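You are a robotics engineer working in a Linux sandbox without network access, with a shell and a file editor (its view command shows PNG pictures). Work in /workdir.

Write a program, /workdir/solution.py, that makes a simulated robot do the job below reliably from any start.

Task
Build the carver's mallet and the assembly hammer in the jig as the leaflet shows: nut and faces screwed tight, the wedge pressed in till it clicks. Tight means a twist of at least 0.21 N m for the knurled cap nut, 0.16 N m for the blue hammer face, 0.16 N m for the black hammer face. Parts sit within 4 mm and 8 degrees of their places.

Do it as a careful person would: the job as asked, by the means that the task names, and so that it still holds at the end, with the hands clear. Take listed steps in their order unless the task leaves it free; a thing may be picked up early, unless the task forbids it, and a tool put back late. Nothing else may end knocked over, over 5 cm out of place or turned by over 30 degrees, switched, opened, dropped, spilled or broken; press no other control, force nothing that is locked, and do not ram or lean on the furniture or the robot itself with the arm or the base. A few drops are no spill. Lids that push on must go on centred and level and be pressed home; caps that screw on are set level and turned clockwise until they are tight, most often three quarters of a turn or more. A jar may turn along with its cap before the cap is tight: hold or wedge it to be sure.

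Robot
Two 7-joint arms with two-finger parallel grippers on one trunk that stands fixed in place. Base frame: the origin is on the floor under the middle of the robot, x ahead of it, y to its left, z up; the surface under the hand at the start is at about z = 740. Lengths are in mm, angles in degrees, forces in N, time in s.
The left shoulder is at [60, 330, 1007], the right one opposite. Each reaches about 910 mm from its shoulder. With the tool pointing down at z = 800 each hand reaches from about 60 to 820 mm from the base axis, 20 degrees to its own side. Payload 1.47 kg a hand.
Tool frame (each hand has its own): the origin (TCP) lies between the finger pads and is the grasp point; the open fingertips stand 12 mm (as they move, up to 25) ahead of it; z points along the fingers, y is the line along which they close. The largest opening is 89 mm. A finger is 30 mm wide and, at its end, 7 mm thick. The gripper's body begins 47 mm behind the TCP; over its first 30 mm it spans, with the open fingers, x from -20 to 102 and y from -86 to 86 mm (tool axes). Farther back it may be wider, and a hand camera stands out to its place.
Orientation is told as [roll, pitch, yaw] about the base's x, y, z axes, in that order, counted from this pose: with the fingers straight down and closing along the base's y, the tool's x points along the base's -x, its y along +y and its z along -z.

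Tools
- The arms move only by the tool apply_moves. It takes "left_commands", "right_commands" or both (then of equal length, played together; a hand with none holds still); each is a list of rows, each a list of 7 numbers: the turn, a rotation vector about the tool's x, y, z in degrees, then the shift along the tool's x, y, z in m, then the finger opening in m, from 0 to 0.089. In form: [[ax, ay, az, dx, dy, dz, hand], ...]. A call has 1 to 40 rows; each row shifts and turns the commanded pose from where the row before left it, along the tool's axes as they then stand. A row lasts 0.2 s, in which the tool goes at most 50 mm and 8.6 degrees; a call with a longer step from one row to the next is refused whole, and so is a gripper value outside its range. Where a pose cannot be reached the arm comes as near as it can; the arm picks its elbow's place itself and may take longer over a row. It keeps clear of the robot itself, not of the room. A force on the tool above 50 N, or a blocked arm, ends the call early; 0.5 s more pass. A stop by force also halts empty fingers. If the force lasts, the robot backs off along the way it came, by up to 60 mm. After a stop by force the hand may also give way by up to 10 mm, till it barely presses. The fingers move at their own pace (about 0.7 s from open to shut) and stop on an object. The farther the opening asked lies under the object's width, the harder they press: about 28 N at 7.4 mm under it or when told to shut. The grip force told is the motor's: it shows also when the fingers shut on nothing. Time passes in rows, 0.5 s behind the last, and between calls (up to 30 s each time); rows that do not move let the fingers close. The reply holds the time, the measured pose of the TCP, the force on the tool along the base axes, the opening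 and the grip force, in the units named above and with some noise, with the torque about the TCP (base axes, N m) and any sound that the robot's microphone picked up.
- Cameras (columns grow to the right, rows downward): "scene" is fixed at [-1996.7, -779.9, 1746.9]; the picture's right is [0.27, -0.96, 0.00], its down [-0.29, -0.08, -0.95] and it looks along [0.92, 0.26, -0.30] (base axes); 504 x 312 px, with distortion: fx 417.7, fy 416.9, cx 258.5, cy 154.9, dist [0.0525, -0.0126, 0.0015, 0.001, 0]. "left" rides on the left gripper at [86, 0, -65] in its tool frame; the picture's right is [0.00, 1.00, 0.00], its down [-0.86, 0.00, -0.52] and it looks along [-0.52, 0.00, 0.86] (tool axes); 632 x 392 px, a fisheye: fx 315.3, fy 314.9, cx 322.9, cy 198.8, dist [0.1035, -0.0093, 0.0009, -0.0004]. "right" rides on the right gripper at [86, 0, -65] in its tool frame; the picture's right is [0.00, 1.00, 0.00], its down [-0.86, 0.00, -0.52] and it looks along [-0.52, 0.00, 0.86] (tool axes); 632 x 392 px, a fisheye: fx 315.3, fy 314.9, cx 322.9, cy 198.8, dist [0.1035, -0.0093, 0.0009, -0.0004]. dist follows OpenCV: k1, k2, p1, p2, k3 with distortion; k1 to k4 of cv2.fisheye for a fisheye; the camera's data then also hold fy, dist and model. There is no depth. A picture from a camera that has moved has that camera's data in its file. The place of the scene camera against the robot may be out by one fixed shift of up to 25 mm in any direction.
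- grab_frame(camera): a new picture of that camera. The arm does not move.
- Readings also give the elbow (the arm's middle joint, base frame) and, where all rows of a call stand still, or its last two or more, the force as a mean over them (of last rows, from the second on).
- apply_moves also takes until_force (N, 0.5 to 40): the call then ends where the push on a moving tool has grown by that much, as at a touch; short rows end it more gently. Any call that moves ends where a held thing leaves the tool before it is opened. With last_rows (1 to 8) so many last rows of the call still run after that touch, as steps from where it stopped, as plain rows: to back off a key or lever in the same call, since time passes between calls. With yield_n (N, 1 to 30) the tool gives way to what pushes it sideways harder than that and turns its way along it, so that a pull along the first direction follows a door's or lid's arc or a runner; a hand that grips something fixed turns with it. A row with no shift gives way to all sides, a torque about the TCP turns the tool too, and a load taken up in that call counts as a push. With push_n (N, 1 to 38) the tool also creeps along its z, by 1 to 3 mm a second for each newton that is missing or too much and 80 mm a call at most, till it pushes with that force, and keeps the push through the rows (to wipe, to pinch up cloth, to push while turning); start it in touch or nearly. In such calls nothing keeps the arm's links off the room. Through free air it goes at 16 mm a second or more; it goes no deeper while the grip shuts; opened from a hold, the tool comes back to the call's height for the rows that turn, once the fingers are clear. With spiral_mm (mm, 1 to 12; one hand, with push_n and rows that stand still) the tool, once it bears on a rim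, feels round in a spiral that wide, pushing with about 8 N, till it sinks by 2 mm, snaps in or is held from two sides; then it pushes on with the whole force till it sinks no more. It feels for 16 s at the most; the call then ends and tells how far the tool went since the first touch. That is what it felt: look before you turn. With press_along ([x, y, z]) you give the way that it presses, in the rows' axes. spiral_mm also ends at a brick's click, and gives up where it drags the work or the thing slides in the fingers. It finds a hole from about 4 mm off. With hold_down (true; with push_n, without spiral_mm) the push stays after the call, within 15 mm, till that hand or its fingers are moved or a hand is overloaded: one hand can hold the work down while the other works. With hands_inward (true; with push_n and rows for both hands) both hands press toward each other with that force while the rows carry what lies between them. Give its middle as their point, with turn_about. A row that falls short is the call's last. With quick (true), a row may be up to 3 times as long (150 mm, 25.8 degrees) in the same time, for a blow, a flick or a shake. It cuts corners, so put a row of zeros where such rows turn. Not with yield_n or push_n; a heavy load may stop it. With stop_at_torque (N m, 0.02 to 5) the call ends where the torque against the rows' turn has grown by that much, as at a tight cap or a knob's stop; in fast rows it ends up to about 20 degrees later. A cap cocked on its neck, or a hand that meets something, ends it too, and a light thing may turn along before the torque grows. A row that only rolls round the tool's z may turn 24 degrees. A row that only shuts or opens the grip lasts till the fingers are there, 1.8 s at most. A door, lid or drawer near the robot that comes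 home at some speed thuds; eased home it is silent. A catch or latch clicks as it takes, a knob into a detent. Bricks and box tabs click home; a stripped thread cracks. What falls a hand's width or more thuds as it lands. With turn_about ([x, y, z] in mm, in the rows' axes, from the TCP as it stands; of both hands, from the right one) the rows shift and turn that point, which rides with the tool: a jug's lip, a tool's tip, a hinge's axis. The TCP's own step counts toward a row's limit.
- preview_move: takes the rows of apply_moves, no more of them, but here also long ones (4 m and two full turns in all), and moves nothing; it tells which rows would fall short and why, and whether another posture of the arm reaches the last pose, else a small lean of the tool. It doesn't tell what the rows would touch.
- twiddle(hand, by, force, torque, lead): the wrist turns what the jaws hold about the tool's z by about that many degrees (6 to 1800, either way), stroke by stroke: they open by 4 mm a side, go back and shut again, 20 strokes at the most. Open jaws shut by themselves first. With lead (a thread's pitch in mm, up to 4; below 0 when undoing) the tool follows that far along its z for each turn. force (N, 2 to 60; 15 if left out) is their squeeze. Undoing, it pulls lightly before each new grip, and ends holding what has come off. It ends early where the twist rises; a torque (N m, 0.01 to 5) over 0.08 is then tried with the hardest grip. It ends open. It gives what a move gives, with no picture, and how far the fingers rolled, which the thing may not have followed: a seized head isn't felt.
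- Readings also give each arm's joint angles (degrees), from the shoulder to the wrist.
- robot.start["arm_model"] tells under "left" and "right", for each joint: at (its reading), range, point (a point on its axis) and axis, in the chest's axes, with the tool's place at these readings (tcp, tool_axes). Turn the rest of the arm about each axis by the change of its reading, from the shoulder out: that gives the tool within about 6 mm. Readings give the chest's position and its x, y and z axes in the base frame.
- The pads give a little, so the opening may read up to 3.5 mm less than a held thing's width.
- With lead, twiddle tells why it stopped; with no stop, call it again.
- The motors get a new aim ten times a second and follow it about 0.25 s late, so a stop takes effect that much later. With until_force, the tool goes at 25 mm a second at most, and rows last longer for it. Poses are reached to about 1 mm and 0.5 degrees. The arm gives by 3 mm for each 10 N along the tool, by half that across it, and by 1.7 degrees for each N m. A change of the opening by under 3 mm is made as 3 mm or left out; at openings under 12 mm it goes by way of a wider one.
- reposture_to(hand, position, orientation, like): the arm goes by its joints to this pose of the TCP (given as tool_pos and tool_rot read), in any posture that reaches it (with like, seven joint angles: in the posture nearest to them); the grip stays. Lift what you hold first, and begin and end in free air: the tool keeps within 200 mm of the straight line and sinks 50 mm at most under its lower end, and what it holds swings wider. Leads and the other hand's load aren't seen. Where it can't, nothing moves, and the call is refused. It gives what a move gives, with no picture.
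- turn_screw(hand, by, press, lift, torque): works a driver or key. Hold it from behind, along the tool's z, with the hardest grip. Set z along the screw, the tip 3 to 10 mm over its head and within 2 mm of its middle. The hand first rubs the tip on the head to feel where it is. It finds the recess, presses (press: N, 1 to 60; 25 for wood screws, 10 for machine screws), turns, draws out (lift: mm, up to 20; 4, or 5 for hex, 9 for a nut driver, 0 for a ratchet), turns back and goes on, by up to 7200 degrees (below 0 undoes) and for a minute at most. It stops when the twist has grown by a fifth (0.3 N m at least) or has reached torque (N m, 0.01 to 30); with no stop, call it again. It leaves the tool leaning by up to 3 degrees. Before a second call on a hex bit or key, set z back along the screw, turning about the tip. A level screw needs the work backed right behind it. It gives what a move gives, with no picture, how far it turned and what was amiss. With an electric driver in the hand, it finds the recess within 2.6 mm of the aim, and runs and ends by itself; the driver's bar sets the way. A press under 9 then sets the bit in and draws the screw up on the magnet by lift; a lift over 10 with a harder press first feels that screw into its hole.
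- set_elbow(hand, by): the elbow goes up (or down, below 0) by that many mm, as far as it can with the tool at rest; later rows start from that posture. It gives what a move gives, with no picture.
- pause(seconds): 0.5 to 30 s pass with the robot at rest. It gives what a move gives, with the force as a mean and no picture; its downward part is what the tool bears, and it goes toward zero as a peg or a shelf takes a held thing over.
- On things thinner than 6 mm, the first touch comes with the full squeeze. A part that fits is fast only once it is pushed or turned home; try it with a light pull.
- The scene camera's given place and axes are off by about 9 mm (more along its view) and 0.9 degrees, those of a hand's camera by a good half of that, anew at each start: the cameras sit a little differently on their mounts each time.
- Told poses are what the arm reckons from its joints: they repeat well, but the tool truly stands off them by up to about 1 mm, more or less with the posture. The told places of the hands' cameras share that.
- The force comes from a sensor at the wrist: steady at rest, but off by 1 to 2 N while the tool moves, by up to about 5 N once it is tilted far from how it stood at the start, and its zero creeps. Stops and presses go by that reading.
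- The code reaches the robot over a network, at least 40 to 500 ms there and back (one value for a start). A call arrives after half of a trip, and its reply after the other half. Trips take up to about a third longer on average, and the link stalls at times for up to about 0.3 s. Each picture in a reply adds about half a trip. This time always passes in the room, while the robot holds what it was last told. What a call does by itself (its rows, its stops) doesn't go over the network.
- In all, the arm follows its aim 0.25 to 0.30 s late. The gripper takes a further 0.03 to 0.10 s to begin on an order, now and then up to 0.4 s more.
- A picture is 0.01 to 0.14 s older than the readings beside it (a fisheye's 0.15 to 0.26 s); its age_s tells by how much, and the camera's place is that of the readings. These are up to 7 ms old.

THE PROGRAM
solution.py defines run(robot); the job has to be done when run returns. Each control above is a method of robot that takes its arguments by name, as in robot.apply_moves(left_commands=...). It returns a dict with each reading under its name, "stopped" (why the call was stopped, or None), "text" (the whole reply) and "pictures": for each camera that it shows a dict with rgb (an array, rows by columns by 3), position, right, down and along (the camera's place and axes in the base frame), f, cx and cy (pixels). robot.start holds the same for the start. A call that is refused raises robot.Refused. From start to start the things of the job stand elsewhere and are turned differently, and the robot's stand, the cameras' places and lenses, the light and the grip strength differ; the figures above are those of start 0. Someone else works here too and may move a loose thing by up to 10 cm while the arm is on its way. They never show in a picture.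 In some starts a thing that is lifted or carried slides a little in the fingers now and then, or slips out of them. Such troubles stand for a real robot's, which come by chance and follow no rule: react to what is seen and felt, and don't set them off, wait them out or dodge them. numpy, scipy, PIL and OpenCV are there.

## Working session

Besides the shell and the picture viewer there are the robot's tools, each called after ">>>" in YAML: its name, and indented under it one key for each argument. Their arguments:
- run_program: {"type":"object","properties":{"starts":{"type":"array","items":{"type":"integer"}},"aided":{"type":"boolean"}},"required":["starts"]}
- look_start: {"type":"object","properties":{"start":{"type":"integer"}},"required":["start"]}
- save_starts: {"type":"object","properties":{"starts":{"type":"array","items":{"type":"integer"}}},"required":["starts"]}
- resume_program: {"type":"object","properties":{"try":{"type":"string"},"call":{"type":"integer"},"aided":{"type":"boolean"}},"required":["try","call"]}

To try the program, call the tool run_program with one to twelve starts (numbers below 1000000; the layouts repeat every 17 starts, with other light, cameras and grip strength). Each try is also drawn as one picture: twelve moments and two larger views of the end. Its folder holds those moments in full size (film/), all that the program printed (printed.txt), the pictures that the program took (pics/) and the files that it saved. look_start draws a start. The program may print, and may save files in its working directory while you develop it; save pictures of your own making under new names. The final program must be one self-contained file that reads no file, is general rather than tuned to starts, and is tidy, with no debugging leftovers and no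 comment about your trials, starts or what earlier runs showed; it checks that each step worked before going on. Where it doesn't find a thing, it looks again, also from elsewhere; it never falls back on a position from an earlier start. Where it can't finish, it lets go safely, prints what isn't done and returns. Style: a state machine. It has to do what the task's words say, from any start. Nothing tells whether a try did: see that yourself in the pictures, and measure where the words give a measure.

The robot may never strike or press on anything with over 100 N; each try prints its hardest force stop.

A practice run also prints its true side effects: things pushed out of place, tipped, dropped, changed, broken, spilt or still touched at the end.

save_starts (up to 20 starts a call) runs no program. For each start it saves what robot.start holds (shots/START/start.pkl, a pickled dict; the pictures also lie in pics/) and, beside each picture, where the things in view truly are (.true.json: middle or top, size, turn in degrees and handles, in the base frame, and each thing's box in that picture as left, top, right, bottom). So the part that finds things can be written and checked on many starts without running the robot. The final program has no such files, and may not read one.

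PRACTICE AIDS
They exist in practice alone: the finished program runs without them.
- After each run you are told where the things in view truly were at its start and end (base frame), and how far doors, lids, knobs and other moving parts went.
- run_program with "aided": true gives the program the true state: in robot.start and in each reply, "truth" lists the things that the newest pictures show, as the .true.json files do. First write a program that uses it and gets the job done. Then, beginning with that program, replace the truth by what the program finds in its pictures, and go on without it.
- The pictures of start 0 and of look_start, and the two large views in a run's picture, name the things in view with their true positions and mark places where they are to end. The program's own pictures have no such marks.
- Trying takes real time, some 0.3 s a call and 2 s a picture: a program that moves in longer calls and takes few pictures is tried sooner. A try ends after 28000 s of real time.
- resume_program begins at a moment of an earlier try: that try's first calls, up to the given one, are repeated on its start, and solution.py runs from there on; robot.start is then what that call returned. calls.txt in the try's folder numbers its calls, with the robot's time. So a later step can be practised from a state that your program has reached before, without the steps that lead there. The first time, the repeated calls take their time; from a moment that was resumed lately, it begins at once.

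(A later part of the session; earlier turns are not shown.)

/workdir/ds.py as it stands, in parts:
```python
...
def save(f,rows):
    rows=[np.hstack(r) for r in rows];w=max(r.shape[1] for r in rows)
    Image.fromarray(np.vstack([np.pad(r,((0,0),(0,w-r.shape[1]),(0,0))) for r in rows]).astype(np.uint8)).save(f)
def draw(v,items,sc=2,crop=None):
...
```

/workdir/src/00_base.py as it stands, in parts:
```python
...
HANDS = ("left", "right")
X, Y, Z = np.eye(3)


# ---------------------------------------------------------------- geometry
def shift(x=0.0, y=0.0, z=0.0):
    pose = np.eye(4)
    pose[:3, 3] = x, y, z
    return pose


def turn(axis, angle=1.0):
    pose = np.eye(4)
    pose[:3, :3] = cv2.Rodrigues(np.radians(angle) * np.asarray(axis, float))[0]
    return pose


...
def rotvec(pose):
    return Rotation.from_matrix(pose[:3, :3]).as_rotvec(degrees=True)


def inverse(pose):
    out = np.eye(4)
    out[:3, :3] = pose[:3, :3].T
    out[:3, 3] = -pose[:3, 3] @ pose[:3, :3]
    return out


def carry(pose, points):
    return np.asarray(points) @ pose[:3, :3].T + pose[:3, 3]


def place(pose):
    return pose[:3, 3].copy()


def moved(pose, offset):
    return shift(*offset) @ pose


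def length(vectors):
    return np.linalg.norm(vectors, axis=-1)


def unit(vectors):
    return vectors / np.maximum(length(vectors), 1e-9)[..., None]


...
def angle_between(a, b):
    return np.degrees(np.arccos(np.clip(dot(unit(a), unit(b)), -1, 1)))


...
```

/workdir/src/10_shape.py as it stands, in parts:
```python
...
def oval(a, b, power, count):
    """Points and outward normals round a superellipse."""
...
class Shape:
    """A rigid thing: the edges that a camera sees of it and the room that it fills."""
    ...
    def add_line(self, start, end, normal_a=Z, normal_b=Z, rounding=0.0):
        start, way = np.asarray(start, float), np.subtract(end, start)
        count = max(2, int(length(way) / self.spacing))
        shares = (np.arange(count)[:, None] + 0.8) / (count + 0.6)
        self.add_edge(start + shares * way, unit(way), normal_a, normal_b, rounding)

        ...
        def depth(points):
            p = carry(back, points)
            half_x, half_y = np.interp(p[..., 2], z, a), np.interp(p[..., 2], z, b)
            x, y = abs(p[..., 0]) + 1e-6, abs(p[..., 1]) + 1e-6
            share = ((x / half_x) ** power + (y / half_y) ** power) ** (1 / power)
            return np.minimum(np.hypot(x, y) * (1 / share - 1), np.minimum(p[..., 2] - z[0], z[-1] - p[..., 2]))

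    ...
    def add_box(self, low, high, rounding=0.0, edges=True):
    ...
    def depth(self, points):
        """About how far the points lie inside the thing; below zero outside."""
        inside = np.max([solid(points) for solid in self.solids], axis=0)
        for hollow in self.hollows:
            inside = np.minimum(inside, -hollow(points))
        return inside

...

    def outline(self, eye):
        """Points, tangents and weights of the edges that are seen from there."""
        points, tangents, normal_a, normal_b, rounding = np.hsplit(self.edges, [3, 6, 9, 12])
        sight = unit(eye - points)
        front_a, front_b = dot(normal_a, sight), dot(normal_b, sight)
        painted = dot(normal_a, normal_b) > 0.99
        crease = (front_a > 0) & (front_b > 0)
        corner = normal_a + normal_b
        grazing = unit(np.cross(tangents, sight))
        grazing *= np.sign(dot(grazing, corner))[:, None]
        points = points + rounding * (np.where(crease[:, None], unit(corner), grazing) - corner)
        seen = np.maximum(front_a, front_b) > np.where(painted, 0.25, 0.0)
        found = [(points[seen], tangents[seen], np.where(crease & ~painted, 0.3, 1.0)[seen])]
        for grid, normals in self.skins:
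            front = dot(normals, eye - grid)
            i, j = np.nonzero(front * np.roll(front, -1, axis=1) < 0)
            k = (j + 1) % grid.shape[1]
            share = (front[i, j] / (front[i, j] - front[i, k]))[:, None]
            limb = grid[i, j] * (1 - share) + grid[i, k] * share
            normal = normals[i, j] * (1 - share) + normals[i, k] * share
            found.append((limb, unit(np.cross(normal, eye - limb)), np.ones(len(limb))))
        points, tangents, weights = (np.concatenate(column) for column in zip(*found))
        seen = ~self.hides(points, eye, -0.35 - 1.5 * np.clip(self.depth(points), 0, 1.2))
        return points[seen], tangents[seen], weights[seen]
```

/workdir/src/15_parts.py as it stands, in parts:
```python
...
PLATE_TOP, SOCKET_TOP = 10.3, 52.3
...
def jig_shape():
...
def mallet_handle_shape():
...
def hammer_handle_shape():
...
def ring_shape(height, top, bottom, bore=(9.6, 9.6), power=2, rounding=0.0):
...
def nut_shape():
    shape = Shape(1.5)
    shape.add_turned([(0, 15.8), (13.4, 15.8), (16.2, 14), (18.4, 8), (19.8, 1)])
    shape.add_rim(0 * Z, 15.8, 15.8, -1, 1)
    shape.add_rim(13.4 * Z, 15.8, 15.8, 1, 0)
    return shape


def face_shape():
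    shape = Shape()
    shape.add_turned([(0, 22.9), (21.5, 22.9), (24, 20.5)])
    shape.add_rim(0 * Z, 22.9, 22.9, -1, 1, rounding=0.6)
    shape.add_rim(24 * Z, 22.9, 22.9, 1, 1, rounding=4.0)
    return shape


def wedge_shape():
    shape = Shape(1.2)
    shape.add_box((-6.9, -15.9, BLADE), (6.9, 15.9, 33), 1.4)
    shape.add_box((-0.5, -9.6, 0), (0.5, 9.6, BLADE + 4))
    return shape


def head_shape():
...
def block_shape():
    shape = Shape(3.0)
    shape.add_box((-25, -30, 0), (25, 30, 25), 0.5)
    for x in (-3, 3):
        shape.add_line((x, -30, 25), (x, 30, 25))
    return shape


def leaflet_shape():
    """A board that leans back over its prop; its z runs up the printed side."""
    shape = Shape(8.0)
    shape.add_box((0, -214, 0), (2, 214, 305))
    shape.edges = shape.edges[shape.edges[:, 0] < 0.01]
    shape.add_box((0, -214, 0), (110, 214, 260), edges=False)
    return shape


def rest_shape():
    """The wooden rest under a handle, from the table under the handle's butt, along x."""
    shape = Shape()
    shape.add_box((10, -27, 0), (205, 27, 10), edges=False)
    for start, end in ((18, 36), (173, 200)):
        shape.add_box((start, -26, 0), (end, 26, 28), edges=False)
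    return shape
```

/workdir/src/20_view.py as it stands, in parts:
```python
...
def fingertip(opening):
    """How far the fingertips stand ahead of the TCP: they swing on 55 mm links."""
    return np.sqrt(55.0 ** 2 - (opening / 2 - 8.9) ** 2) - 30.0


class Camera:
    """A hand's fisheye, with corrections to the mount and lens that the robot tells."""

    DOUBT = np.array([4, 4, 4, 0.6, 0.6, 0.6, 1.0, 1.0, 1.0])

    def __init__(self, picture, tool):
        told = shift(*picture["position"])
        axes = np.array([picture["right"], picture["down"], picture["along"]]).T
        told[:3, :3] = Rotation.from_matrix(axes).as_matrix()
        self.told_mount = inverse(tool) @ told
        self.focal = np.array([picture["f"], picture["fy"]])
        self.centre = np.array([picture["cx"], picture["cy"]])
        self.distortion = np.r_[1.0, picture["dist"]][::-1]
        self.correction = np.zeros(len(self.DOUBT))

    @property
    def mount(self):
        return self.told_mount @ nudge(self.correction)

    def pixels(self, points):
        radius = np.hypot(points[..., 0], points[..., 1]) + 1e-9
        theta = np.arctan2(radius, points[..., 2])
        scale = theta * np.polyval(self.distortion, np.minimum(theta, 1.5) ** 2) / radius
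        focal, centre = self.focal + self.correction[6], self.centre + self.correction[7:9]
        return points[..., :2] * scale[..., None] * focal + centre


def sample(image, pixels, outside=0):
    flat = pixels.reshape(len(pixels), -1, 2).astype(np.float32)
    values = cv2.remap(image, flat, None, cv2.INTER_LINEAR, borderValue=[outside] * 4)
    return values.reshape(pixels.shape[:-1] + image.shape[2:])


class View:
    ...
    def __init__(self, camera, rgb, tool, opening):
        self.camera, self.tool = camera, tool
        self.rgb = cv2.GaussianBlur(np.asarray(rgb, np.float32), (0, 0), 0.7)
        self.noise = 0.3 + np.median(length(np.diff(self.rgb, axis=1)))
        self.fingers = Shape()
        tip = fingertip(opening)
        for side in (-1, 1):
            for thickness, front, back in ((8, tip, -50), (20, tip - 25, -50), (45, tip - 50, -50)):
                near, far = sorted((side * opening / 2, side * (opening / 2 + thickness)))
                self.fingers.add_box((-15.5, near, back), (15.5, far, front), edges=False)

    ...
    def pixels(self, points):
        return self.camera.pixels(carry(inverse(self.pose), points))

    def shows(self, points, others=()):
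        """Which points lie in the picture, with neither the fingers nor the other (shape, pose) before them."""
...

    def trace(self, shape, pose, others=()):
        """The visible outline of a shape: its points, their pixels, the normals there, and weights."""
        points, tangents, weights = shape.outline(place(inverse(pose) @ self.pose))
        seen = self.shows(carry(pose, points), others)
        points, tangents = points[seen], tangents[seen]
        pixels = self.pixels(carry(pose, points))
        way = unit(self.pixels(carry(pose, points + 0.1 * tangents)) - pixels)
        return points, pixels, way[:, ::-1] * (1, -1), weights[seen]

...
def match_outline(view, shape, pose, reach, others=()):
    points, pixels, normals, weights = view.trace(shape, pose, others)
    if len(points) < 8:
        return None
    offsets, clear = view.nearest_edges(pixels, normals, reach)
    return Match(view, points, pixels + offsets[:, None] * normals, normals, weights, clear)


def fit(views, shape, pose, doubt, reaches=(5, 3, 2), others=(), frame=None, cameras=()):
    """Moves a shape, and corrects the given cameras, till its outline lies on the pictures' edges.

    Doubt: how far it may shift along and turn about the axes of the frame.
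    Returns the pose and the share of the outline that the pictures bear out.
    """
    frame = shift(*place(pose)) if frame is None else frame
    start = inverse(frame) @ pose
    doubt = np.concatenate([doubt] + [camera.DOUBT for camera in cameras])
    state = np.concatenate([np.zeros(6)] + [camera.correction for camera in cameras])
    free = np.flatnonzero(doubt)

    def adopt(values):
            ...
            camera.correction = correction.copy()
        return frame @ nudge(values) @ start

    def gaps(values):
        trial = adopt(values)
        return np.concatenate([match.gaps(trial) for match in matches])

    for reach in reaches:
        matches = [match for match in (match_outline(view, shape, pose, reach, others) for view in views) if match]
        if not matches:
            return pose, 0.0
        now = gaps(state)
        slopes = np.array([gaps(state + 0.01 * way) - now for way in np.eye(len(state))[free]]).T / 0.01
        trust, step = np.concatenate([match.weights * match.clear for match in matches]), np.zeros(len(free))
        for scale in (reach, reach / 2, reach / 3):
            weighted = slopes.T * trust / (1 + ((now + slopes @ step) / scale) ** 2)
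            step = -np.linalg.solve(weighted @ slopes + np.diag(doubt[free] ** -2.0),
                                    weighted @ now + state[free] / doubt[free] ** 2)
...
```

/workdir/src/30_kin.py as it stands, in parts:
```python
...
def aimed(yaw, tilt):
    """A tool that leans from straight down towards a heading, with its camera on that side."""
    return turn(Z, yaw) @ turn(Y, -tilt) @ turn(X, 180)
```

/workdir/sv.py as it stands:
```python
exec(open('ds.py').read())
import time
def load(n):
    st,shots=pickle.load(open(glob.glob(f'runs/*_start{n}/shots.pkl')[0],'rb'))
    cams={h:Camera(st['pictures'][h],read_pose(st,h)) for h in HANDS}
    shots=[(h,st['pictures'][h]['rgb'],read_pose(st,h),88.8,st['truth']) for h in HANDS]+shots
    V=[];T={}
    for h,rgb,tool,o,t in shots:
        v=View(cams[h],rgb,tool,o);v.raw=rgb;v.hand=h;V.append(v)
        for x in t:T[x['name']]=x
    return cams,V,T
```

View /workdir/v/a.png

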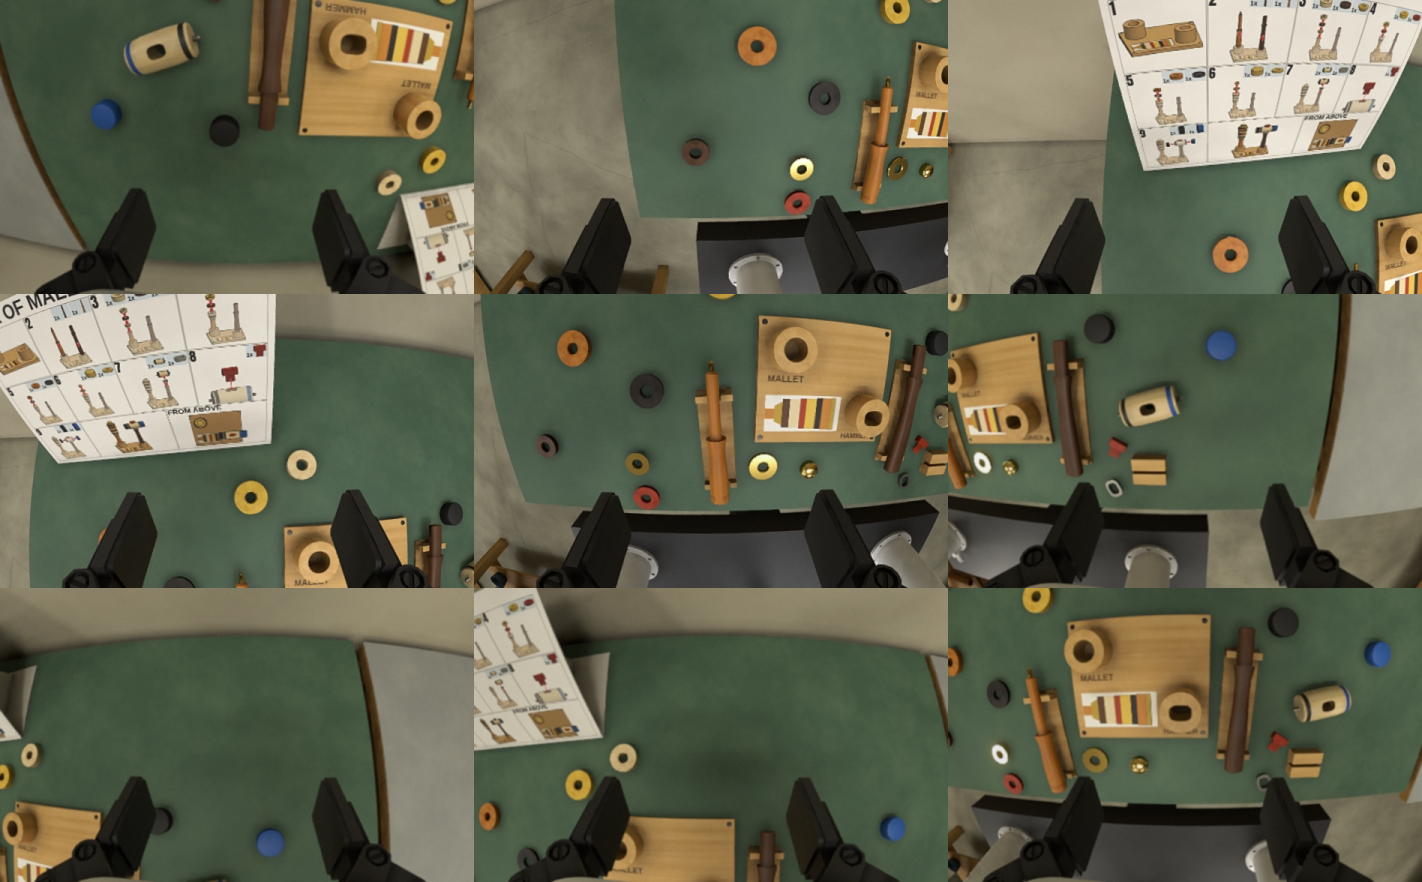

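```bash
cd /workdir && cat > t.py <<'EOF'
exec(open('sv.py').read())
import collections
F=collections.defaultdict(list)
def tint(v):
    l=np.log(v.rgb+12);f=np.dstack([l.mean(2),l[...,0]-l[...,1],l[...,2]-l[...,1]])
    m=(f[...,1]<-.1)&(f[...,2]<0)
    return f-np.median(f[m],0),np.median(f[m],0),m
for n in range(34,46):
    c,V,T=load(n)
    for v in V:
        f,mat,m=tint(v);F['mat'].append(mat);F['matsd'].append(f[m].std(0))
        for k,t in T.items():
            p=np.array(t['centre']);sz=t['size']
            if 'handle' in k: pts=p+[[0,0,12]]
            elif 'head' in k and 'ring' not in k: pts=p+[[16,0,19],[-16,0,19]]
            elif 'wedge' in k: pts=p+[[0,0,3]]
            else:
                r=13.5 if 'collar' in k else 8 if 'nut' in k else 15.5
                pts=p+oval(r,r,2,12)[0]+Z*sz[2]/2
            if not v.shows(pts).all() or angle_between(place(v.pose)-p,Z)>40:continue
            F[k].append(np.median(sample(f,v.pixels(pts)[:,None])[:,0],0))
for k,a in F.items():a=np.array(a);print('%-22s'%k,len(a),np.median(a,0),np.percentile(a,8,0),np.percentile(a,92,0))
import matplotlib
EOF
python3 t.py
```

```text
mat                    120 [ 4.53 -0.17 -0.25] [ 4.35 -0.21 -0.31] [ 4.68 -0.13 -0.2 ]
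matsd                  120 [0.1  0.02 0.02] [0.07 0.01 0.01] [0.12 0.02 0.02]
round mallet handle    59 [ 0.09  0.59 -0.34] [-0.66  0.25 -0.56] [0.31 0.67 0.11]
brown head ring        31 [-0.28  0.46 -0.01] [-0.41  0.23 -0.1 ] [-0.08  0.51  0.04]
black head ring        40 [-0.55  0.26  0.12] [-0.81  0.22  0.09] [-0.3   0.29  0.16]
orange head ring       45 [ 0.18  0.6  -0.43] [-0.32  0.4  -0.54] [ 0.33  0.64 -0.12]
brass disc             44 [ 0.16  0.35 -0.43] [-0.3   0.17 -0.56] [ 0.88  0.41 -0.01]
oval hammer handle     50 [-0.34  0.47 -0.04] [-0.64  0.23 -0.12] [-0.17  0.53  0.05]
oval steel collar      37 [0.03 0.13 0.06] [-0.26  0.02  0.03] [0.43 0.2  0.13]
banded hammer head     49 [ 0.54  0.31 -0.1 ] [-0.29  0.23 -0.13] [ 0.61  0.34 -0.01]
knurled cap nut        36 [ 0.09  0.33 -0.35] [-0.09  0.25 -0.58] [ 0.36  0.42 -0.19]
red head ring          32 [-0.07  0.94 -0.04] [-0.21  0.64 -0.14] [0.12 1.08 0.05]
brass cone             38 [ 0.01  0.34 -0.38] [-0.25  0.13 -0.52] [0.85 0.41 0.21]
cream head ring        32 [ 0.68  0.31 -0.07] [ 0.5   0.25 -0.1 ] [ 0.75  0.33 -0.03]
yellow head ring       39 [ 0.43  0.38 -0.6 ] [-0.6   0.3  -0.64] [ 0.5   0.4  -0.07]
red wedge              30 [-0.19  1.04 -0.06] [-0.44  0.88 -0.2 ] [-0.    1.12  0.03]
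blue hammer face       26 [ 0.06 -0.22  0.69] [-0.03 -0.26  0.55] [ 0.11 -0.11  0.71]
black hammer face      34 [-0.54  0.21  0.17] [-0.71  0.19  0.08] [-0.43  0.24  0.18]Traceback (most recent call last):
  File "/workdir/t.py", line 23, in <module>
    import matplotlib
ModuleNotFoundError: No module named 'matplotlib'
```

```bash
cd /workdir && python3 - <<'EOF'
s=open('src/20_view.py').read()
a=s.index('        self.fingers = Shape()');b=s.index('    def trace(')
s=s[:a]+'''        self.tints = self.colours_against_mat()
        self.fingers = finger_shape(opening)

    def colours_against_mat(self):
        """Brightness, redness and blueness of each pixel, less those of the green mat."""
        red, green, blue = np.log(self.rgb + 12).transpose(2, 0, 1)
        tints = np.dstack([(red + green + blue) / 3, red - green, blue - green])
        mat = tints[(tints[..., 1] < -0.08) & (tints[..., 2] < 0)]
        if len(mat) > 3000:
            self.camera.mat = np.median(mat[::5], axis=0)
        return tints - self.camera.mat

    @property
    def pose(self):
        return self.tool @ self.camera.mount

    def pixels(self, points):
        return self.camera.pixels(carry(inverse(self.pose), points))

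    def window(self, margin):
        """A mask of the pixels that lie clear of the fingers."""
        mask = np.zeros(self.rgb.shape[:2], np.uint8)
        mask[5:-5, 5:-5] = 1
        for centre, half, _ in self.fingers.bulk:
            corners = self.pixels(carry(self.tool @ centre, CORNERS * (half + margin)))
            cv2.fillConvexPoly(mask, cv2.convexHull(corners.astype(np.int32)), 0)
        return mask

    def shows(self, points, others=()):
        """Which points lie in the picture, with neither the fingers nor the other (shape, pose) before them."""
        pixels, eye = self.pixels(points), place(self.pose)
        seen = np.all((pixels > 4) & (pixels < np.array(self.rgb.shape[1::-1]) - 5), axis=-1)
        for shape, pose in [(self.fingers, self.tool), *others]:
            back = inverse(pose)
            seen[seen] = ~shape.screens(carry(back, points[seen]), carry(back, eye))
        return seen

'''+s[b:]
s=s.replace('''class Camera:
''','''def finger_shape(opening):
    shape, tip = Shape(), fingertip(opening)
    for side in (-1, 1):
        for inner, outer, front, back in ((0, 8, 0, 25), (0, 16, 25, 45), (-6, 42, 45, 70)):
            near, far = sorted((side * (opening / 2 + inner), side * (opening / 2 + outer)))
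            shape.add_box((-15.5, near, tip - back), (15.5, far, tip - front), edges=False)
    return shape


class Camera:
''')
s=s.replace('''        self.correction = np.zeros(len(self.DOUBT))
''','''        self.correction = np.zeros(len(self.DOUBT))
        self.mat = np.array([4.5, -0.17, -0.25], np.float32)
''')
open('src/20_view.py','w').write(s)
s=open('src/10_shape.py').read()
s=s.replace('''    def outline(self''','''    def corners(self):
        return np.concatenate([carry(centre, CORNERS * half) for centre, half, _ in self.bulk])

    def screens(self, points, eye):
        """Which of the points, however far off, lie behind the thing."""
        corners, rays = self.corners(), points - eye + 1e-9
        crossings = np.sort([(corners.min(axis=0) - 1 - eye) / rays, (corners.max(axis=0) + 1 - eye) / rays], axis=0)
        enter = np.maximum(crossings[0].max(axis=1), 0)
        leave = np.minimum(crossings[1].min(axis=1), 1 - 2 / length(rays))
        behind = enter < leave
        samples = eye + rays[behind] * np.linspace(enter[behind], leave[behind], 24)[..., None]
        behind[behind] = np.max(self.depth(samples), axis=0) > -0.5
        return behind

    def outline(self''')
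open('src/10_shape.py','w').write(s)
s=open('src/00_base.py').read()
s=s.replace("X, Y, Z = np.eye(3)\n","X, Y, Z = np.eye(3)\nCORNERS = np.array(list(itertools.product((-1, 1), repeat=3)))\n")
open('src/00_base.py','w').write(s)
EOF
cat > src/60_things.py <<'EOF'
# ---------------------------------------------------------- things of the job

@dataclass(eq=False)
class Grip:
    """A way to hold a part: the tool's pose in the part's frame."""
    pose: np.ndarray
    width: float
    point: np.ndarray
    cost: float


def pinch(width, height, depth, yaw, tilt, cost=0.0):
    """Pads on the part's axis at this height; the fingertips reach down by depth when the tool leans as at the table."""
    lean = np.radians(min(abs(tilt), 90 - abs(tilt)))
    inset = depth / (np.sin(lean) + np.cos(lean))
    point = np.array([-np.sign(tilt) * max(15 - inset, 0), 0, fingertip(width) - inset])
    return Grip(shift(z=height) @ aimed(yaw, tilt) @ shift(*-point), width, point, cost)


@dataclass(eq=False)
class Thing:
    """Something on the table.

    tint: its brightness, redness and blueness against the mat, then how far each may stray.
    folds: in how many turns about its z it looks the same.
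    lies: its pose over the point of the table where it lies.
    level: the height at which its outline is widest from above.
    """
    name: str
    shape: Shape
    tint: tuple
    folds: int
    lies: np.ndarray
    level: float
    grips: tuple = ()
    pose: np.ndarray = None


ROUND = 24
WOOD = (0.40, 0.43, -0.25, 0.30, 0.12, 0.15)
BRASS = (0.25, 0.31, -0.30, 0.70, 0.16, 0.40)
BLACK = (-0.55, 0.24, 0.15, 0.35, 0.10, 0.10)
RED = (-0.12, 0.95, -0.05, 0.35, 0.30, 0.18)
CREAM = (0.60, 0.31, -0.08, 0.30, 0.10, 0.12)
RINGS = (("brass cone", 14, 21.5, 14.3, BRASS),
         ("brown ring", 12, 23.5, 23.5, (-0.28, 0.46, -0.01, 0.30, 0.14, 0.13)),
         ("cream ring", 18, 25, 25, CREAM),
         ("red ring", 10, 26, 26, RED),
         ("yellow ring", 18, 27, 27, (0.40, 0.38, -0.58, 0.30, 0.10, 0.20)),
         ("black ring", 10, 28, 28, BLACK),
         ("orange ring", 16, 29, 29, (0.18, 0.60, -0.43, 0.30, 0.13, 0.20)),
         ("brass disc", 8, 26, 26, BRASS))


def make_things():
    """The things by name; the parts come in the order of the leaflet."""
    upright = np.eye(4)

    def lying(height, middle):
        return shift(-middle, 0, height) @ turn(Y, 90)

    things = [
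        Thing("jig", jig_shape(), WOOD, 1, upright, PLATE_TOP),
        Thing("leaflet", leaflet_shape(), (0.85, 0.20, 0.15, 0.40, 0.12, 0.15), 1, upright, 6),
        Thing("slotted block", block_shape(), WOOD, 2, upright, 24),
        Thing("mallet handle", mallet_handle_shape(), (0.10, 0.63, -0.40, 0.35, 0.12, 0.22), 1, lying(30, 117.5), 32),
        Thing("hammer handle", hammer_handle_shape(), (-0.34, 0.48, -0.04, 0.30, 0.14, 0.13), 1, lying(27, 118.5), 32)]
    for name, height, top, bottom, tint in RINGS:
        shape = ring_shape(height, (top, top), (bottom, bottom), rounding=0.0 if tint is BRASS else 1.0)
        things.append(Thing(name, shape, tint, ROUND, upright, height))
    things += [
        Thing("cap nut", nut_shape(), BRASS, ROUND, upright, 12),
        Thing("collar", ring_shape(12, (13.6, 18.9), (11.7, 16.7), (9.1, 12.5), 2.8), (0.1, 0.17, 0.12, 0.9, 0.11, 0.15), 2, upright, 12),
        Thing("hammer head", head_shape(), CREAM, 1, upright, 32),
        Thing("wedge", wedge_shape(), RED, 1, lying(7, 16.5), 10),
        Thing("black face", face_shape(), BLACK, ROUND, upright, 18),
        Thing("blue face", face_shape(), (0.0, -0.22, 0.66, 0.35, 0.18, 0.22), ROUND, upright, 18)]
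    return {thing.name: thing for thing in things}


EOF
cat > src/65_find.py <<'EOF'
# ------------------------------------------------------------ finding things

class Chart:
    """The table from straight above, as some views show it."""

    CELL = 2.0

    def __init__(self, views, table, low=(180, -720), high=(980, 680)):
        self.views, self.table = views, table
        axes = [np.arange(start, end, self.CELL, dtype=np.float32) for start, end in zip(low, high)]
        self.cells = np.dstack(np.meshgrid(*axes, table, indexing="ij"))
        self.layers = {}

    def layer(self, level):
        """Each view's tints at that height over the table, and how much each view counts there."""
        if level not in self.layers:
            coarse, size = self.cells[2::5, 2::5] + level * Z, self.cells.shape[1::-1]
            tints, weights = [], []
            for view in self.views:
                pixels = cv2.resize(view.pixels(coarse).astype(np.float32), size)
                sight = place(view.pose) - coarse
                merit = (unit(sight)[..., 2] ** 4 * (300 / length(sight)) ** 2).astype(np.float32)
                tints.append(sample(view.tints, pixels))
                weights.append(sample(view.window(3.0), pixels) * cv2.resize(merit, size))
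            self.layers = {level: (tints, weights / (np.sum(weights, axis=0) + 0.01))}
        return self.layers[level]

    def likeness(self, tint, level):
        middle, spread = np.reshape(tint, (2, 3))
        total = 0
        for tints, weight in zip(*self.layer(level)):
            off = cv2.transform(tints, np.c_[np.diag(1 / spread), -middle / spread])
            total += weight / (1 + np.square(cv2.transform(off * off, np.ones((1, 3))) / 1.5))
        return total

    def stencil(self, shape, pose):
        """Positive where the shape covers the table, negative round it."""
        corners = carry(pose, shape.corners())
        count = int(np.max(length(corners[:, :2])) / self.CELL) + 5
        steps = np.arange(-count, count + 1) * self.CELL
        heights = np.linspace(1, min(np.max(corners[:, 2]), 50) - 1, 7)
        points = np.stack(np.meshgrid(steps, steps, heights, indexing="ij"), axis=-1)
        inside = np.any(shape.depth(carry(inverse(pose), points)) > -0.3, axis=2).astype(np.float32)
        rim = cv2.dilate(inside, cv2.getStructuringElement(cv2.MORPH_ELLIPSE, (9, 9))) - inside
        return inside / inside.sum() - 0.7 * rim / rim.sum()

    def guesses(self, thing, count):
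        """The likeliest (score, pose) of a thing by its colour and its outline from above."""
        likeness, stencil = self.likeness(thing.tint, thing.level), self.stencil(thing.shape, thing.lies)
        middle = (len(stencil) // 2,) * 2
        yaws = np.arange(0, 360 / thing.folds, 15 if len(stencil) < 60 else 6)
        scores = np.array([cv2.filter2D(likeness, -1, cv2.warpAffine(
            stencil, cv2.getRotationMatrix2D(middle, float(yaw), 1), stencil.shape), borderType=cv2.BORDER_CONSTANT)
            for yaw in yaws])
        best, found = scores.max(axis=0), []
        floor = max(0.12, 0.4 * best.max())
        while len(found) < count and best.max() > floor:
            i, j = np.unravel_index(np.argmax(best), best.shape)
            found.append((best[i, j], shift(*self.cells[i, j]) @ turn(Z, yaws[np.argmax(scores[:, i, j])])))
            cv2.circle(best, (int(j), int(i)), max(15, len(stencil) // 4), 0, -1)
        return found

    def best_views(self, point, count):
        def merit(view):
            sight = place(view.pose) - point
            return np.mean(view.shows(point + 20 * CORNERS * (1, 1, 0))) * sight[2] / length(sight) ** 2
        return sorted(self.views, key=merit)[-count:]

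    def sightings(self, thing, count=4):
        """The guesses, fitted to the pictures' edges and rated anew."""
        found = []
        for score, spot in self.guesses(thing, count):
            views = self.best_views(place(spot), 3)
            doubt = (5, 5, 0, 0, 0, 0 if thing.folds == ROUND else 10)
            fits = [fit(views, thing.shape, spot @ turn(Z, yaw) @ thing.lies, doubt, (6, 4, 2.5, 2), frame=spot)
                    for yaw in ((0, 180) if thing.folds == 1 else (0,))]
            pose, support = max(fits, key=lambda result: result[1])
            found.append((support * np.sqrt(score), pose, score, [f[1] for f in fits]))
        return sorted(found, key=lambda sighting: -sighting[0])


EOF
python3 - <<'EOF'
s=open('/workdir/src/15_parts.py').read()
a=s.index('def leaflet_shape');b=s.index('def rest_shape')
s=s[:a]+'''def leaflet_shape():
    """A board that leans back over its prop, from the middle of its lower edge."""
    shape = Shape(8.0)
    leaning = shift(z=4.5) @ turn(Y, 30)
    shape.add_box((0, -212, 0), (60, 212, 3), edges=False)
    shape.bulk.append((leaning @ shift(50, 0, 152), np.array([50, 214, 154]), 0.0))
    for start, end in (((0, -212, 0), (0, 212, 0)), ((0, -212, 0), (0, -212, 280)), ((0, 212, 0), (0, 212, 280))):
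        shape.add_line(carry(leaning, start), carry(leaning, end))
    return shape


'''+s[b:]
open('/workdir/src/15_parts.py','w').write(s)
EOF
cat > t.py <<'EOF'
exec(open('sv.py').read())
import sys
TN={'mallet handle':'round mallet handle','hammer handle':'oval hammer handle','cap nut':'knurled cap nut','collar':'oval steel collar','hammer head':'banded hammer head','wedge':'red wedge','black face':'black hammer face','blue face':'blue hammer face'}
tn=lambda k:TN.get(k,k.replace(' ring',' head ring'))
th=make_things()
for n in map(int,sys.argv[1:]):
    c,V,T=load(n);t0=time.time();Js=[]
    for h in HANDS:
        vs=[v for v in V if v.hand==h];s=Chart(vs,740).sightings(th['jig'],1)[0]
        J,sup=fit(vs,th['jig'].shape,s[1],(8,8,2,.2,.2,2),(10,7,5,3,2,1.5),cameras=[c[h]]);print(n,h,np.round(s[2],2),np.round(s[3],2),place(J),rotvec(J),round(sup,2),round(time.time()-t0,1))
    ch=Chart(V,740)
    for k,t in sorted(th.items(),key=lambda a:a[1].level):
        if k=='jig':continue
        t0=time.time();S=ch.sightings(t);tr=T.get(tn(k))
        print('  %-14s %.1fs'%(k,time.time()-t0),' | '.join('%.2f (%.2f %s) e%s'%(s[0],s[2],np.round(s[3],2),np.round(length((place(s[1]@inverse(t.lies))-tr['centre'])[:2]),1) if tr else np.r_[place(s[1])[:2],rotvec(s[1])[2]].round()) for s in S[:3]))
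EOF
python3 t.py 34 41
```

```text
34 left 0.57 [0.51 0.41] [621.03 -50.18 738.34] [0.08 0.09 0.07] 0.91 1.1
34 right 0.63 [0.69 0.46] [620.68 -49.27 739.73] [0.   0.11 0.02] 0.92 2.2
  leaflet        1.0s 0.22 (0.32 [0.37 0.39]) e[768. 531. 174.] | 0.21 (0.46 [0.25 0.31]) e[976. 324.  -2.] | 0.18 (0.44 [0.19 0.27]) e[810. 347.  -4.]
  brass disc     0.2s 0.43 (0.53 [0.59]) e0.7 | 0.35 (0.50 [0.49]) e346.6 | 0.26 (0.51 [0.36]) e263.6
  red ring       0.1s 0.65 (0.76 [0.74]) e0.5
  black ring     0.1s 0.67 (0.76 [0.77]) e0.1 | 0.30 (0.46 [0.44]) e636.1
  wedge          0.5s 0.61 (0.67 [0.75 0.34]) e0.5 | 0.21 (0.48 [0.24 0.3 ]) e819.4 | 0.21 (0.46 [0.3 0.3]) e794.3
  brown ring     0.1s 0.66 (0.66 [0.81]) e0.1 | 0.14 (0.27 [0.26]) e541.2 | 0.12 (0.26 [0.24]) e577.0
  cap nut        0.1s 0.54 (0.54 [0.74]) e0.4 | 0.23 (0.49 [0.33]) e105.1 | 0.22 (0.49 [0.32]) e297.7
  collar         0.2s 0.60 (0.58 [0.79]) e0.8 | 0.17 (0.47 [0.24]) e582.2 | 0.15 (0.51 [0.21]) e754.6
  brass cone     0.1s 0.57 (0.60 [0.74]) e1.1 | 0.25 (0.39 [0.4]) e248.6 | 0.19 (0.41 [0.29]) e427.8
  orange ring    0.1s 0.64 (0.77 [0.73]) e0.6 | 0.15 (0.32 [0.26]) e158.4
  cream ring     0.1s 0.69 (0.85 [0.75]) e0.8 | 0.17 (0.45 [0.25]) e433.0
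  yellow ring    0.0s 0.71 (0.83 [0.78]) e1.0
  black face     0.1s 0.82 (0.79 [0.93]) e0.6 | 0.28 (0.48 [0.4]) e631.6
  blue face      0.0s 0.70 (0.79 [0.79]) e0.6
  slotted block  0.3s 0.72 (0.77 [0.81]) e[ 470. -350.   -0.] | 0.32 (0.55 [0.43]) e[ 692. -128.    1.] | 0.20 (0.52 [0.28]) e[632.  39.  91.]
  mallet handle  1.0s 0.65 (0.68 [0.79 0.4 ]) e0.6 | 0.24 (0.44 [0.36 0.32]) e58.8 | 0.21 (0.47 [0.24 0.31]) e58.6
  hammer handle  0.9s 0.63 (0.62 [0.8  0.43]) e0.3 | 0.27 (0.45 [0.32 0.41]) e53.1 | 0.25 (0.43 [0.38 0.38]) e56.9
  hammer head    1.0s 0.59 (0.57 [0.79 0.78]) e0.6 | 0.13 (0.34 [0.22 0.22]) e451.8 | 0.07 (0.32 [0.13 0.13]) e1024.0
41 left 0.58 [0.61 0.47] [471.23 -49.87 736.25] [ 0.18 -0.29 -0.01] 0.9 1.0
41 right 0.56 [0.37 0.27] [469.95 -41.78 739.9 ] [-0.16  0.04  0.1 ] 0.77 2.1
  leaflet        0.9s 0.29 (0.36 [0.49 0.45]) e[ 440. -689.  -90.] | 0.17 (0.38 [0.28 0.26]) e[916. 215.   0.] | 0.16 (0.39 [0.26 0.23]) e[773. 534. -71.]
  brass disc     0.2s 0.36 (0.60 [0.46]) e3.0 | 0.35 (0.51 [0.49]) e354.6 | 0.25 (0.49 [0.35]) e225.9
  red ring       0.1s 0.48 (0.73 [0.56]) e3.0
  black ring     0.1s 0.62 (0.73 [0.72]) e1.9 | 0.17 (0.39 [0.28]) e530.4
  wedge          0.5s 0.47 (0.69 [0.57 0.26]) e7.6 | 0.21 (0.49 [0.31 0.27]) e576.1 | 0.19 (0.51 [0.26 0.23]) e547.1
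  brown ring     0.1s 0.63 (0.74 [0.73]) e2.4
  cap nut        0.1s 0.40 (0.55 [0.54]) e4.7 | 0.20 (0.50 [0.29]) e315.6 | 0.15 (0.48 [0.22]) e258.9
  collar         0.2s 0.47 (0.57 [0.62]) e7.3 | 0.14 (0.45 [0.21]) e452.8 | 0.11 (0.44 [0.17]) e447.1
  brass cone     0.1s 0.47 (0.53 [0.64]) e2.5 | 0.29 (0.46 [0.43]) e219.2 | 0.27 (0.41 [0.42]) e419.9
  orange ring    0.1s 0.59 (0.77 [0.68]) e1.9 | 0.18 (0.33 [0.31]) e334.2
  cream ring     0.1s 0.47 (0.73 [0.55]) e1.8 | 0.15 (0.40 [0.24]) e471.8 | 0.14 (0.44 [0.22]) e444.3
  yellow ring    0.1s 0.54 (0.75 [0.62]) e1.8
  black face     0.1s 0.51 (0.65 [0.63]) e7.6 | 0.25 (0.47 [0.36]) e529.7
  blue face      0.0s 0.43 (0.73 [0.5]) e7.2
  slotted block  0.3s 0.59 (0.73 [0.69]) e[ 321. -342.   -0.] | 0.31 (0.53 [0.42]) e[478.  35.   2.] | 0.30 (0.52 [0.41]) e[ 544. -126.    1.]
  mallet handle  1.0s 0.42 (0.61 [0.54 0.35]) e1.4 | 0.19 (0.44 [0.27 0.29]) e59.7 | 0.19 (0.38 [0.31 0.27]) e123.8
  hammer handle  0.9s 0.43 (0.43 [0.66 0.35]) e7.9 | 0.19 (0.30 [0.36 0.32]) e55.4 | 0.16 (0.28 [0.3  0.29]) e62.3
  hammer head    1.0s 0.26 (0.55 [0.35 0.35]) e3.1 | 0.09 (0.31 [0.16 0.16]) e815.8 | 0.09 (0.30 [0.16 0.16]) e33.0
```

```bash
cd /workdir && python3 - <<'EOF'
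s=open('src/65_find.py').read()
a=s.index('    def guesses(')
s=s[:a]+'''    def peaks(self, likeness, stencil, yaws, count):
        """The (score, spot on the table) at which the turned stencil matches best."""
        middle = (len(stencil) // 2,) * 2
        turned = (cv2.warpAffine(stencil, cv2.getRotationMatrix2D(middle, float(yaw), 1), stencil.shape)
                  for yaw in yaws)
        scores = np.array([cv2.filter2D(likeness, -1, each, borderType=cv2.BORDER_CONSTANT) for each in turned])
        best, found = scores.max(axis=0), []
        floor = max(0.12, 0.4 * best.max())
        while len(found) < count and best.max() > floor:
            i, j = np.unravel_index(np.argmax(best), best.shape)
            found.append((best[i, j], shift(*self.cells[i, j]) @ turn(Z, yaws[np.argmax(scores[:, i, j])])))
            cv2.circle(best, (int(j), int(i)), 15, 0, -1)
        return found

    def best_views(self, point, count):
        def merit(view):
            sight = place(view.pose) - point
            return np.mean(view.shows(point + 20 * CORNERS * (1, 1, 0))) * sight[2] / length(sight) ** 2
        return sorted(self.views, key=merit)[-count:]

    def sightings(self, thing, count=3):
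        """The likeliest (merit, pose) of a thing: by its colour and outline from above, then by its edges."""
        stencil, found = self.stencil(thing.shape, thing.lies), []
        yaws = np.arange(0, 360 / thing.folds, 15 if len(stencil) < 60 else 6)
        for score, spot in self.peaks(self.likeness(thing.tint, thing.level), stencil, yaws, count):
            views = self.best_views(place(spot), 3)
            for yaw in (0, 180) if thing.folds == 1 else (0,):
                pose, support = thing.refit(views, spot @ turn(Z, yaw) @ thing.lies, (6, 4, 2.5, 2))
                found.append((support * np.sqrt(score) * thing.right_way_round(views, pose), pose))
        return sorted(found, key=lambda sighting: -sighting[0])

    def leaflet(self, thing):
        """The leaflet's pose by its lower edge, with paper behind it and mat before and beside it; or None."""
        x, y = np.mgrid[-130:131, -130:131] * self.CELL
        behind = (x > 0) & (x < 24)
        paper, before = behind & (abs(y) < 212), (x < 0) & (x > -16) & (abs(y) < 212)
        ends, beside = paper & (abs(y) > 180), behind & (abs(y) > 216) & (abs(y) < 250)
        stencil = sum(share * patch / patch.sum()
                      for share, patch in ((0.3, paper), (-0.3, before), (0.2, ends), (-0.2, beside)))
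        likeness = self.likeness(thing.tint, thing.level) - self.likeness(MAT, thing.level)
        found = []
        for score, spot in self.peaks(likeness, stencil, np.arange(-30, 31, 2), 3):
            pose, support = fit(self.views, thing.shape, spot, (8, 15, 0, 0, 0, 3), (12, 8, 5, 3))
            found.append((score * (support + 0.5), pose))
        merit, pose = max(found, key=lambda sighting: sighting[0], default=(0, None))
        return pose if merit > 0.2 else None


def calibrate(views, jig, guess):
    """Corrects the camera of these views by the jig; returns the jig's pose and how well it fits."""
    def alone(view):
        fits = [fit([view], jig, moved(guess, 10 * way), (10, 10, 8, 1, 1, 2), (14, 9, 5, 3, 2))
                for way in (0 * X, X, -X, Y, -Y)]
        return max(fits, key=lambda result: result[1])

    matches = [match_outline(view, jig, pose, 2) for view in views for pose, support in [alone(view)] if support > 0.7]
    matches = [match for match in matches if match and len(match.points) > 200]
    if len(matches) < 3:
        return guess, 0.0
    views, doubt = [match.view for match in matches], (10, 10, 3, 0.1, 0.1, 2)
    pose, _ = fit(views, jig, guess, doubt, (30, 6), cameras=[views[0].camera], settled=matches)
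    return fit(views, jig, pose, doubt, (2, 1.5), cameras=[views[0].camera])


'''
open('src/65_find.py','w').write(s)
s=open('src/20_view.py').read()
s=s.replace("frame=None, cameras=()):","frame=None, cameras=(), settled=None):")
s=s.replace("""    Doubt: how far it may shift along and turn about the axes of the frame.
""","""    Doubt: how far it may shift along and turn about the axes of the frame. Settled: matches known beforehand.
""")
s=s.replace("""        matches = [match for match in (match_outline(view, shape, pose, reach, others) for view in views) if match]
""","""        matches = settled or list(filter(None, (match_outline(view, shape, pose, reach, others) for view in views)))
""")
open('src/20_view.py','w').write(s)
s=open('src/60_things.py').read()
s=s.replace('''    pose: np.ndarray = None

''','''    blue_end: np.ndarray = None
    pose: np.ndarray = None

    def middle(self, pose):
        corners = self.shape.corners()
        return carry(pose, (corners.min(axis=0) + corners.max(axis=0)) / 2)

    def refit(self, views, pose, reaches):
        """Fits the thing where it lies."""
        doubt = (5, 5, 0, 0, 0, 0 if self.folds == ROUND else 10)
        return fit(views, self.shape, pose, doubt, reaches, frame=shift(*self.middle(pose)))

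    def right_way_round(self, views, pose):
        if self.blue_end is None:
            return True
        ends = carry(pose, [self.blue_end, self.blue_end * (1, -1, 1)])
        blueness = sum(sample(view.tints, view.pixels(ends))[..., 2].mean(axis=1) for view in views)
        return blueness[0] > blueness[1]

''')
s=s.replace("WOOD = ","MAT = (0.0, 0.0, 0.0, 0.7, 0.07, 0.08)\nWOOD = ")
s=s.replace("CREAM, 1, upright, 32),","CREAM, 1, upright, 32, blue_end=np.array([(-9, -36.5, 21), (9, -36.5, 21)])),")
open('src/60_things.py','w').write(s)
EOF
cat > t.py <<'EOF'
exec(open('sv.py').read())
import sys
TN={'mallet handle':'round mallet handle','hammer handle':'oval hammer handle','cap nut':'knurled cap nut','collar':'oval steel collar','hammer head':'banded hammer head','wedge':'red wedge','black face':'black hammer face','blue face':'blue hammer face'}
tn=lambda k:TN.get(k,k.replace(' ring',' head ring'))
th=make_things();ims=[]
for n in map(int,sys.argv[1:]):
    c,V,T=load(n);t0=time.time();Js=[]
    for h in HANDS:
        vs=[v for v in V if v.hand==h];ch=Chart(vs,740);s=ch.sightings(th['jig'],1)[0]
        if h=='left':L=ch.leaflet(th['leaflet'])
        J,sup=calibrate(vs,th['jig'].shape,s[1]);print(n,place(J).round(1),rotvec(J)[2].round(1),round(sup,2),round(time.time()-t0,1),end=' ')
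    print(place(L).round(),rotvec(L)[2].round());ims.append(cv2.resize(draw(V[4],[(th['leaflet'].shape,L)],1)[::-1,::-1],None,fx=.55,fy=.55,interpolation=cv2.INTER_AREA))
    ch=Chart(V,740);o=[]
    for k,t in sorted(th.items(),key=lambda a:a[1].level):
        if k in('jig','leaflet','slotted block'):continue
        S=ch.sightings(t);tr=T.get(tn(k));e=[length((t.middle(s[1])-tr['centre'])[:2]) for s in S]
        if e[0]>2.5 or S[0][0]<.45 or (len(S)>1 and S[1][0]>.7*S[0][0]) or (k=='hammer head' and S[0][1][1,1]<0):o.append('%s %s'%(k,' '.join('%.2f/%.0f'%(s[0],x) for s,x in zip(S[:2],e))))
    print('   ','; '.join(o),round(time.time()-t0,1))
save('v/a.png',[ims[i:i+4] for i in range(0,len(ims),4)])
EOF
python3 t.py $(seq 34 45)
```

```text
34 [621.2 -50.3 737.9] 0.0 0.92 2.3 34 [620.7 -49.3 739.7] 0.0 0.92 4.3 [749. 345. 740.] -7.0
    brass disc 0.43/1 0.35/347 8.3
35 [ 521.1 -150.7  737.4] -0.1 0.91 2.1 35 [ 513.4 -167.6  740. ] 90.7 0.0 3.9 [755. 187. 740.] 6.0
    brass disc 0.44/2 0.39/143; red ring 0.42/3 0.08/123; cap nut 0.50/4 0.24/582; collar 0.25/7 0.13/423; cream ring 0.44/2 0.14/605; yellow ring 0.32/7; black face 0.31/8 0.22/684; blue face 0.46/9; mallet handle 0.45/2 0.29/5; hammer handle 0.33/6 0.26/3; hammer head 0.29/2 0.12/593 7.7
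36 [ 620.8 -101.2  738.2] 0.0 0.91 2.2 36 [620.1 -98.8 739.5] 0.0 0.92 4.3 [828. 269. 740.] -4.0
    brass disc 0.46/1 0.43/279; brass cone 0.21/419 0.19/339 8.4
37 [620.9  -0.6 739.2] 0.0 0.92 2.5 37 [620.6   0.6 739.6] 0.1 0.9 4.6 [883. 268. 740.] 2.0
    brass disc 0.37/434 0.36/326; hammer handle 0.67/0 0.47/10 8.9
38 [570.8  -0.7 739.4] 0.1 0.93 2.5 38 [568.7   0.9 740.7] 0.1 0.92 4.7 [749. 370. 740.] 1.0
    brass disc 0.47/1 0.47/531; hammer handle 0.66/1 0.51/6 9.0
39 [570.1 -50.8 738.6] 0.0 0.92 2.6 39 [571.1 -50.2 738.4] 0.0 0.92 4.9 [782. 308. 740.] -10.0
    brass disc 0.49/1 0.41/233 9.3
40 [570.1  49.3 739.9] 0.0 0.91 2.6 40 [567.8  30.  740. ] 90.5 0.0 4.6 [814. 283. 740.] -4.0
    brass disc 0.29/286 0.17/397; wedge 0.22/458 0.21/481; cap nut 0.22/287 0.15/318; collar 0.11/846 0.10/774; brass cone 0.17/160 0.15/556; black face 0.40/8 0.28/463; blue face 0.41/4; hammer handle 0.33/6 0.28/7; hammer head 0.29/5 0.10/675 8.8
41 [471.2 -49.9 736. ] -0.0 0.9 2.5 41 [470.  -48.7 739.7] 0.1 0.9 4.6 [696. 292. 740.] 5.0
    brass disc 0.47/1 0.37/355; red ring 0.45/3; cap nut 0.41/2 0.21/257; collar 0.44/1 0.10/522; brass cone 0.45/3 0.30/221 9.0
42 [ 619.2 -101.5  738. ] -0.1 0.9 2.5 42 [620.5 -99.9 739.9] 0.0 0.89 5.0 [850. 122. 740.] -5.0
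    brass disc 0.32/440 0.31/315; hammer handle 0.68/1 0.56/4 9.5
43 [520.  -50.6 738.3] -0.1 0.92 2.7 43 [520.7 -62.  740. ] 90.2 0.0 4.8 [710. 295. 740.] 2.0
    brass disc 0.41/339 0.31/264; wedge 0.34/4 0.23/5; cap nut 0.23/276 0.18/318; collar 0.13/613 0.12/625; brass cone 0.38/2 0.28/337; black face 0.41/8 0.27/579; blue face 0.34/8; hammer handle 0.30/5 0.30/6; hammer head 0.32/6 0.12/26 9.2
44 [570.3  -0.4 739.3] 0.0 0.93 2.7 44 [570.4  -0.6 739.4] 0.1 0.87 5.0 [789. 364. 740.] -11.0
    brass disc 0.52/1 0.42/202 9.5
45 [521.5 -77.4 740. ] 90.2 0.0 2.4 45 [520.  -49.6 738.1] 0.1 0.92 4.7 [731. 300. 740.] -1.0
    brass disc 0.33/416 0.21/14; red ring 0.34/13 0.28/12; black ring 0.46/13 0.21/423; wedge 0.43/1 0.21/2; brown ring 0.45/13 0.13/606; cap nut 0.25/203 0.25/335; collar 0.14/847 0.12/662; brass cone 0.38/13 0.28/462; orange ring 0.36/12 0.10/210; cream ring 0.43/0 0.17/402; yellow ring 0.28/14 0.19/12; mallet handle 0.27/12 0.20/10 9.4
```

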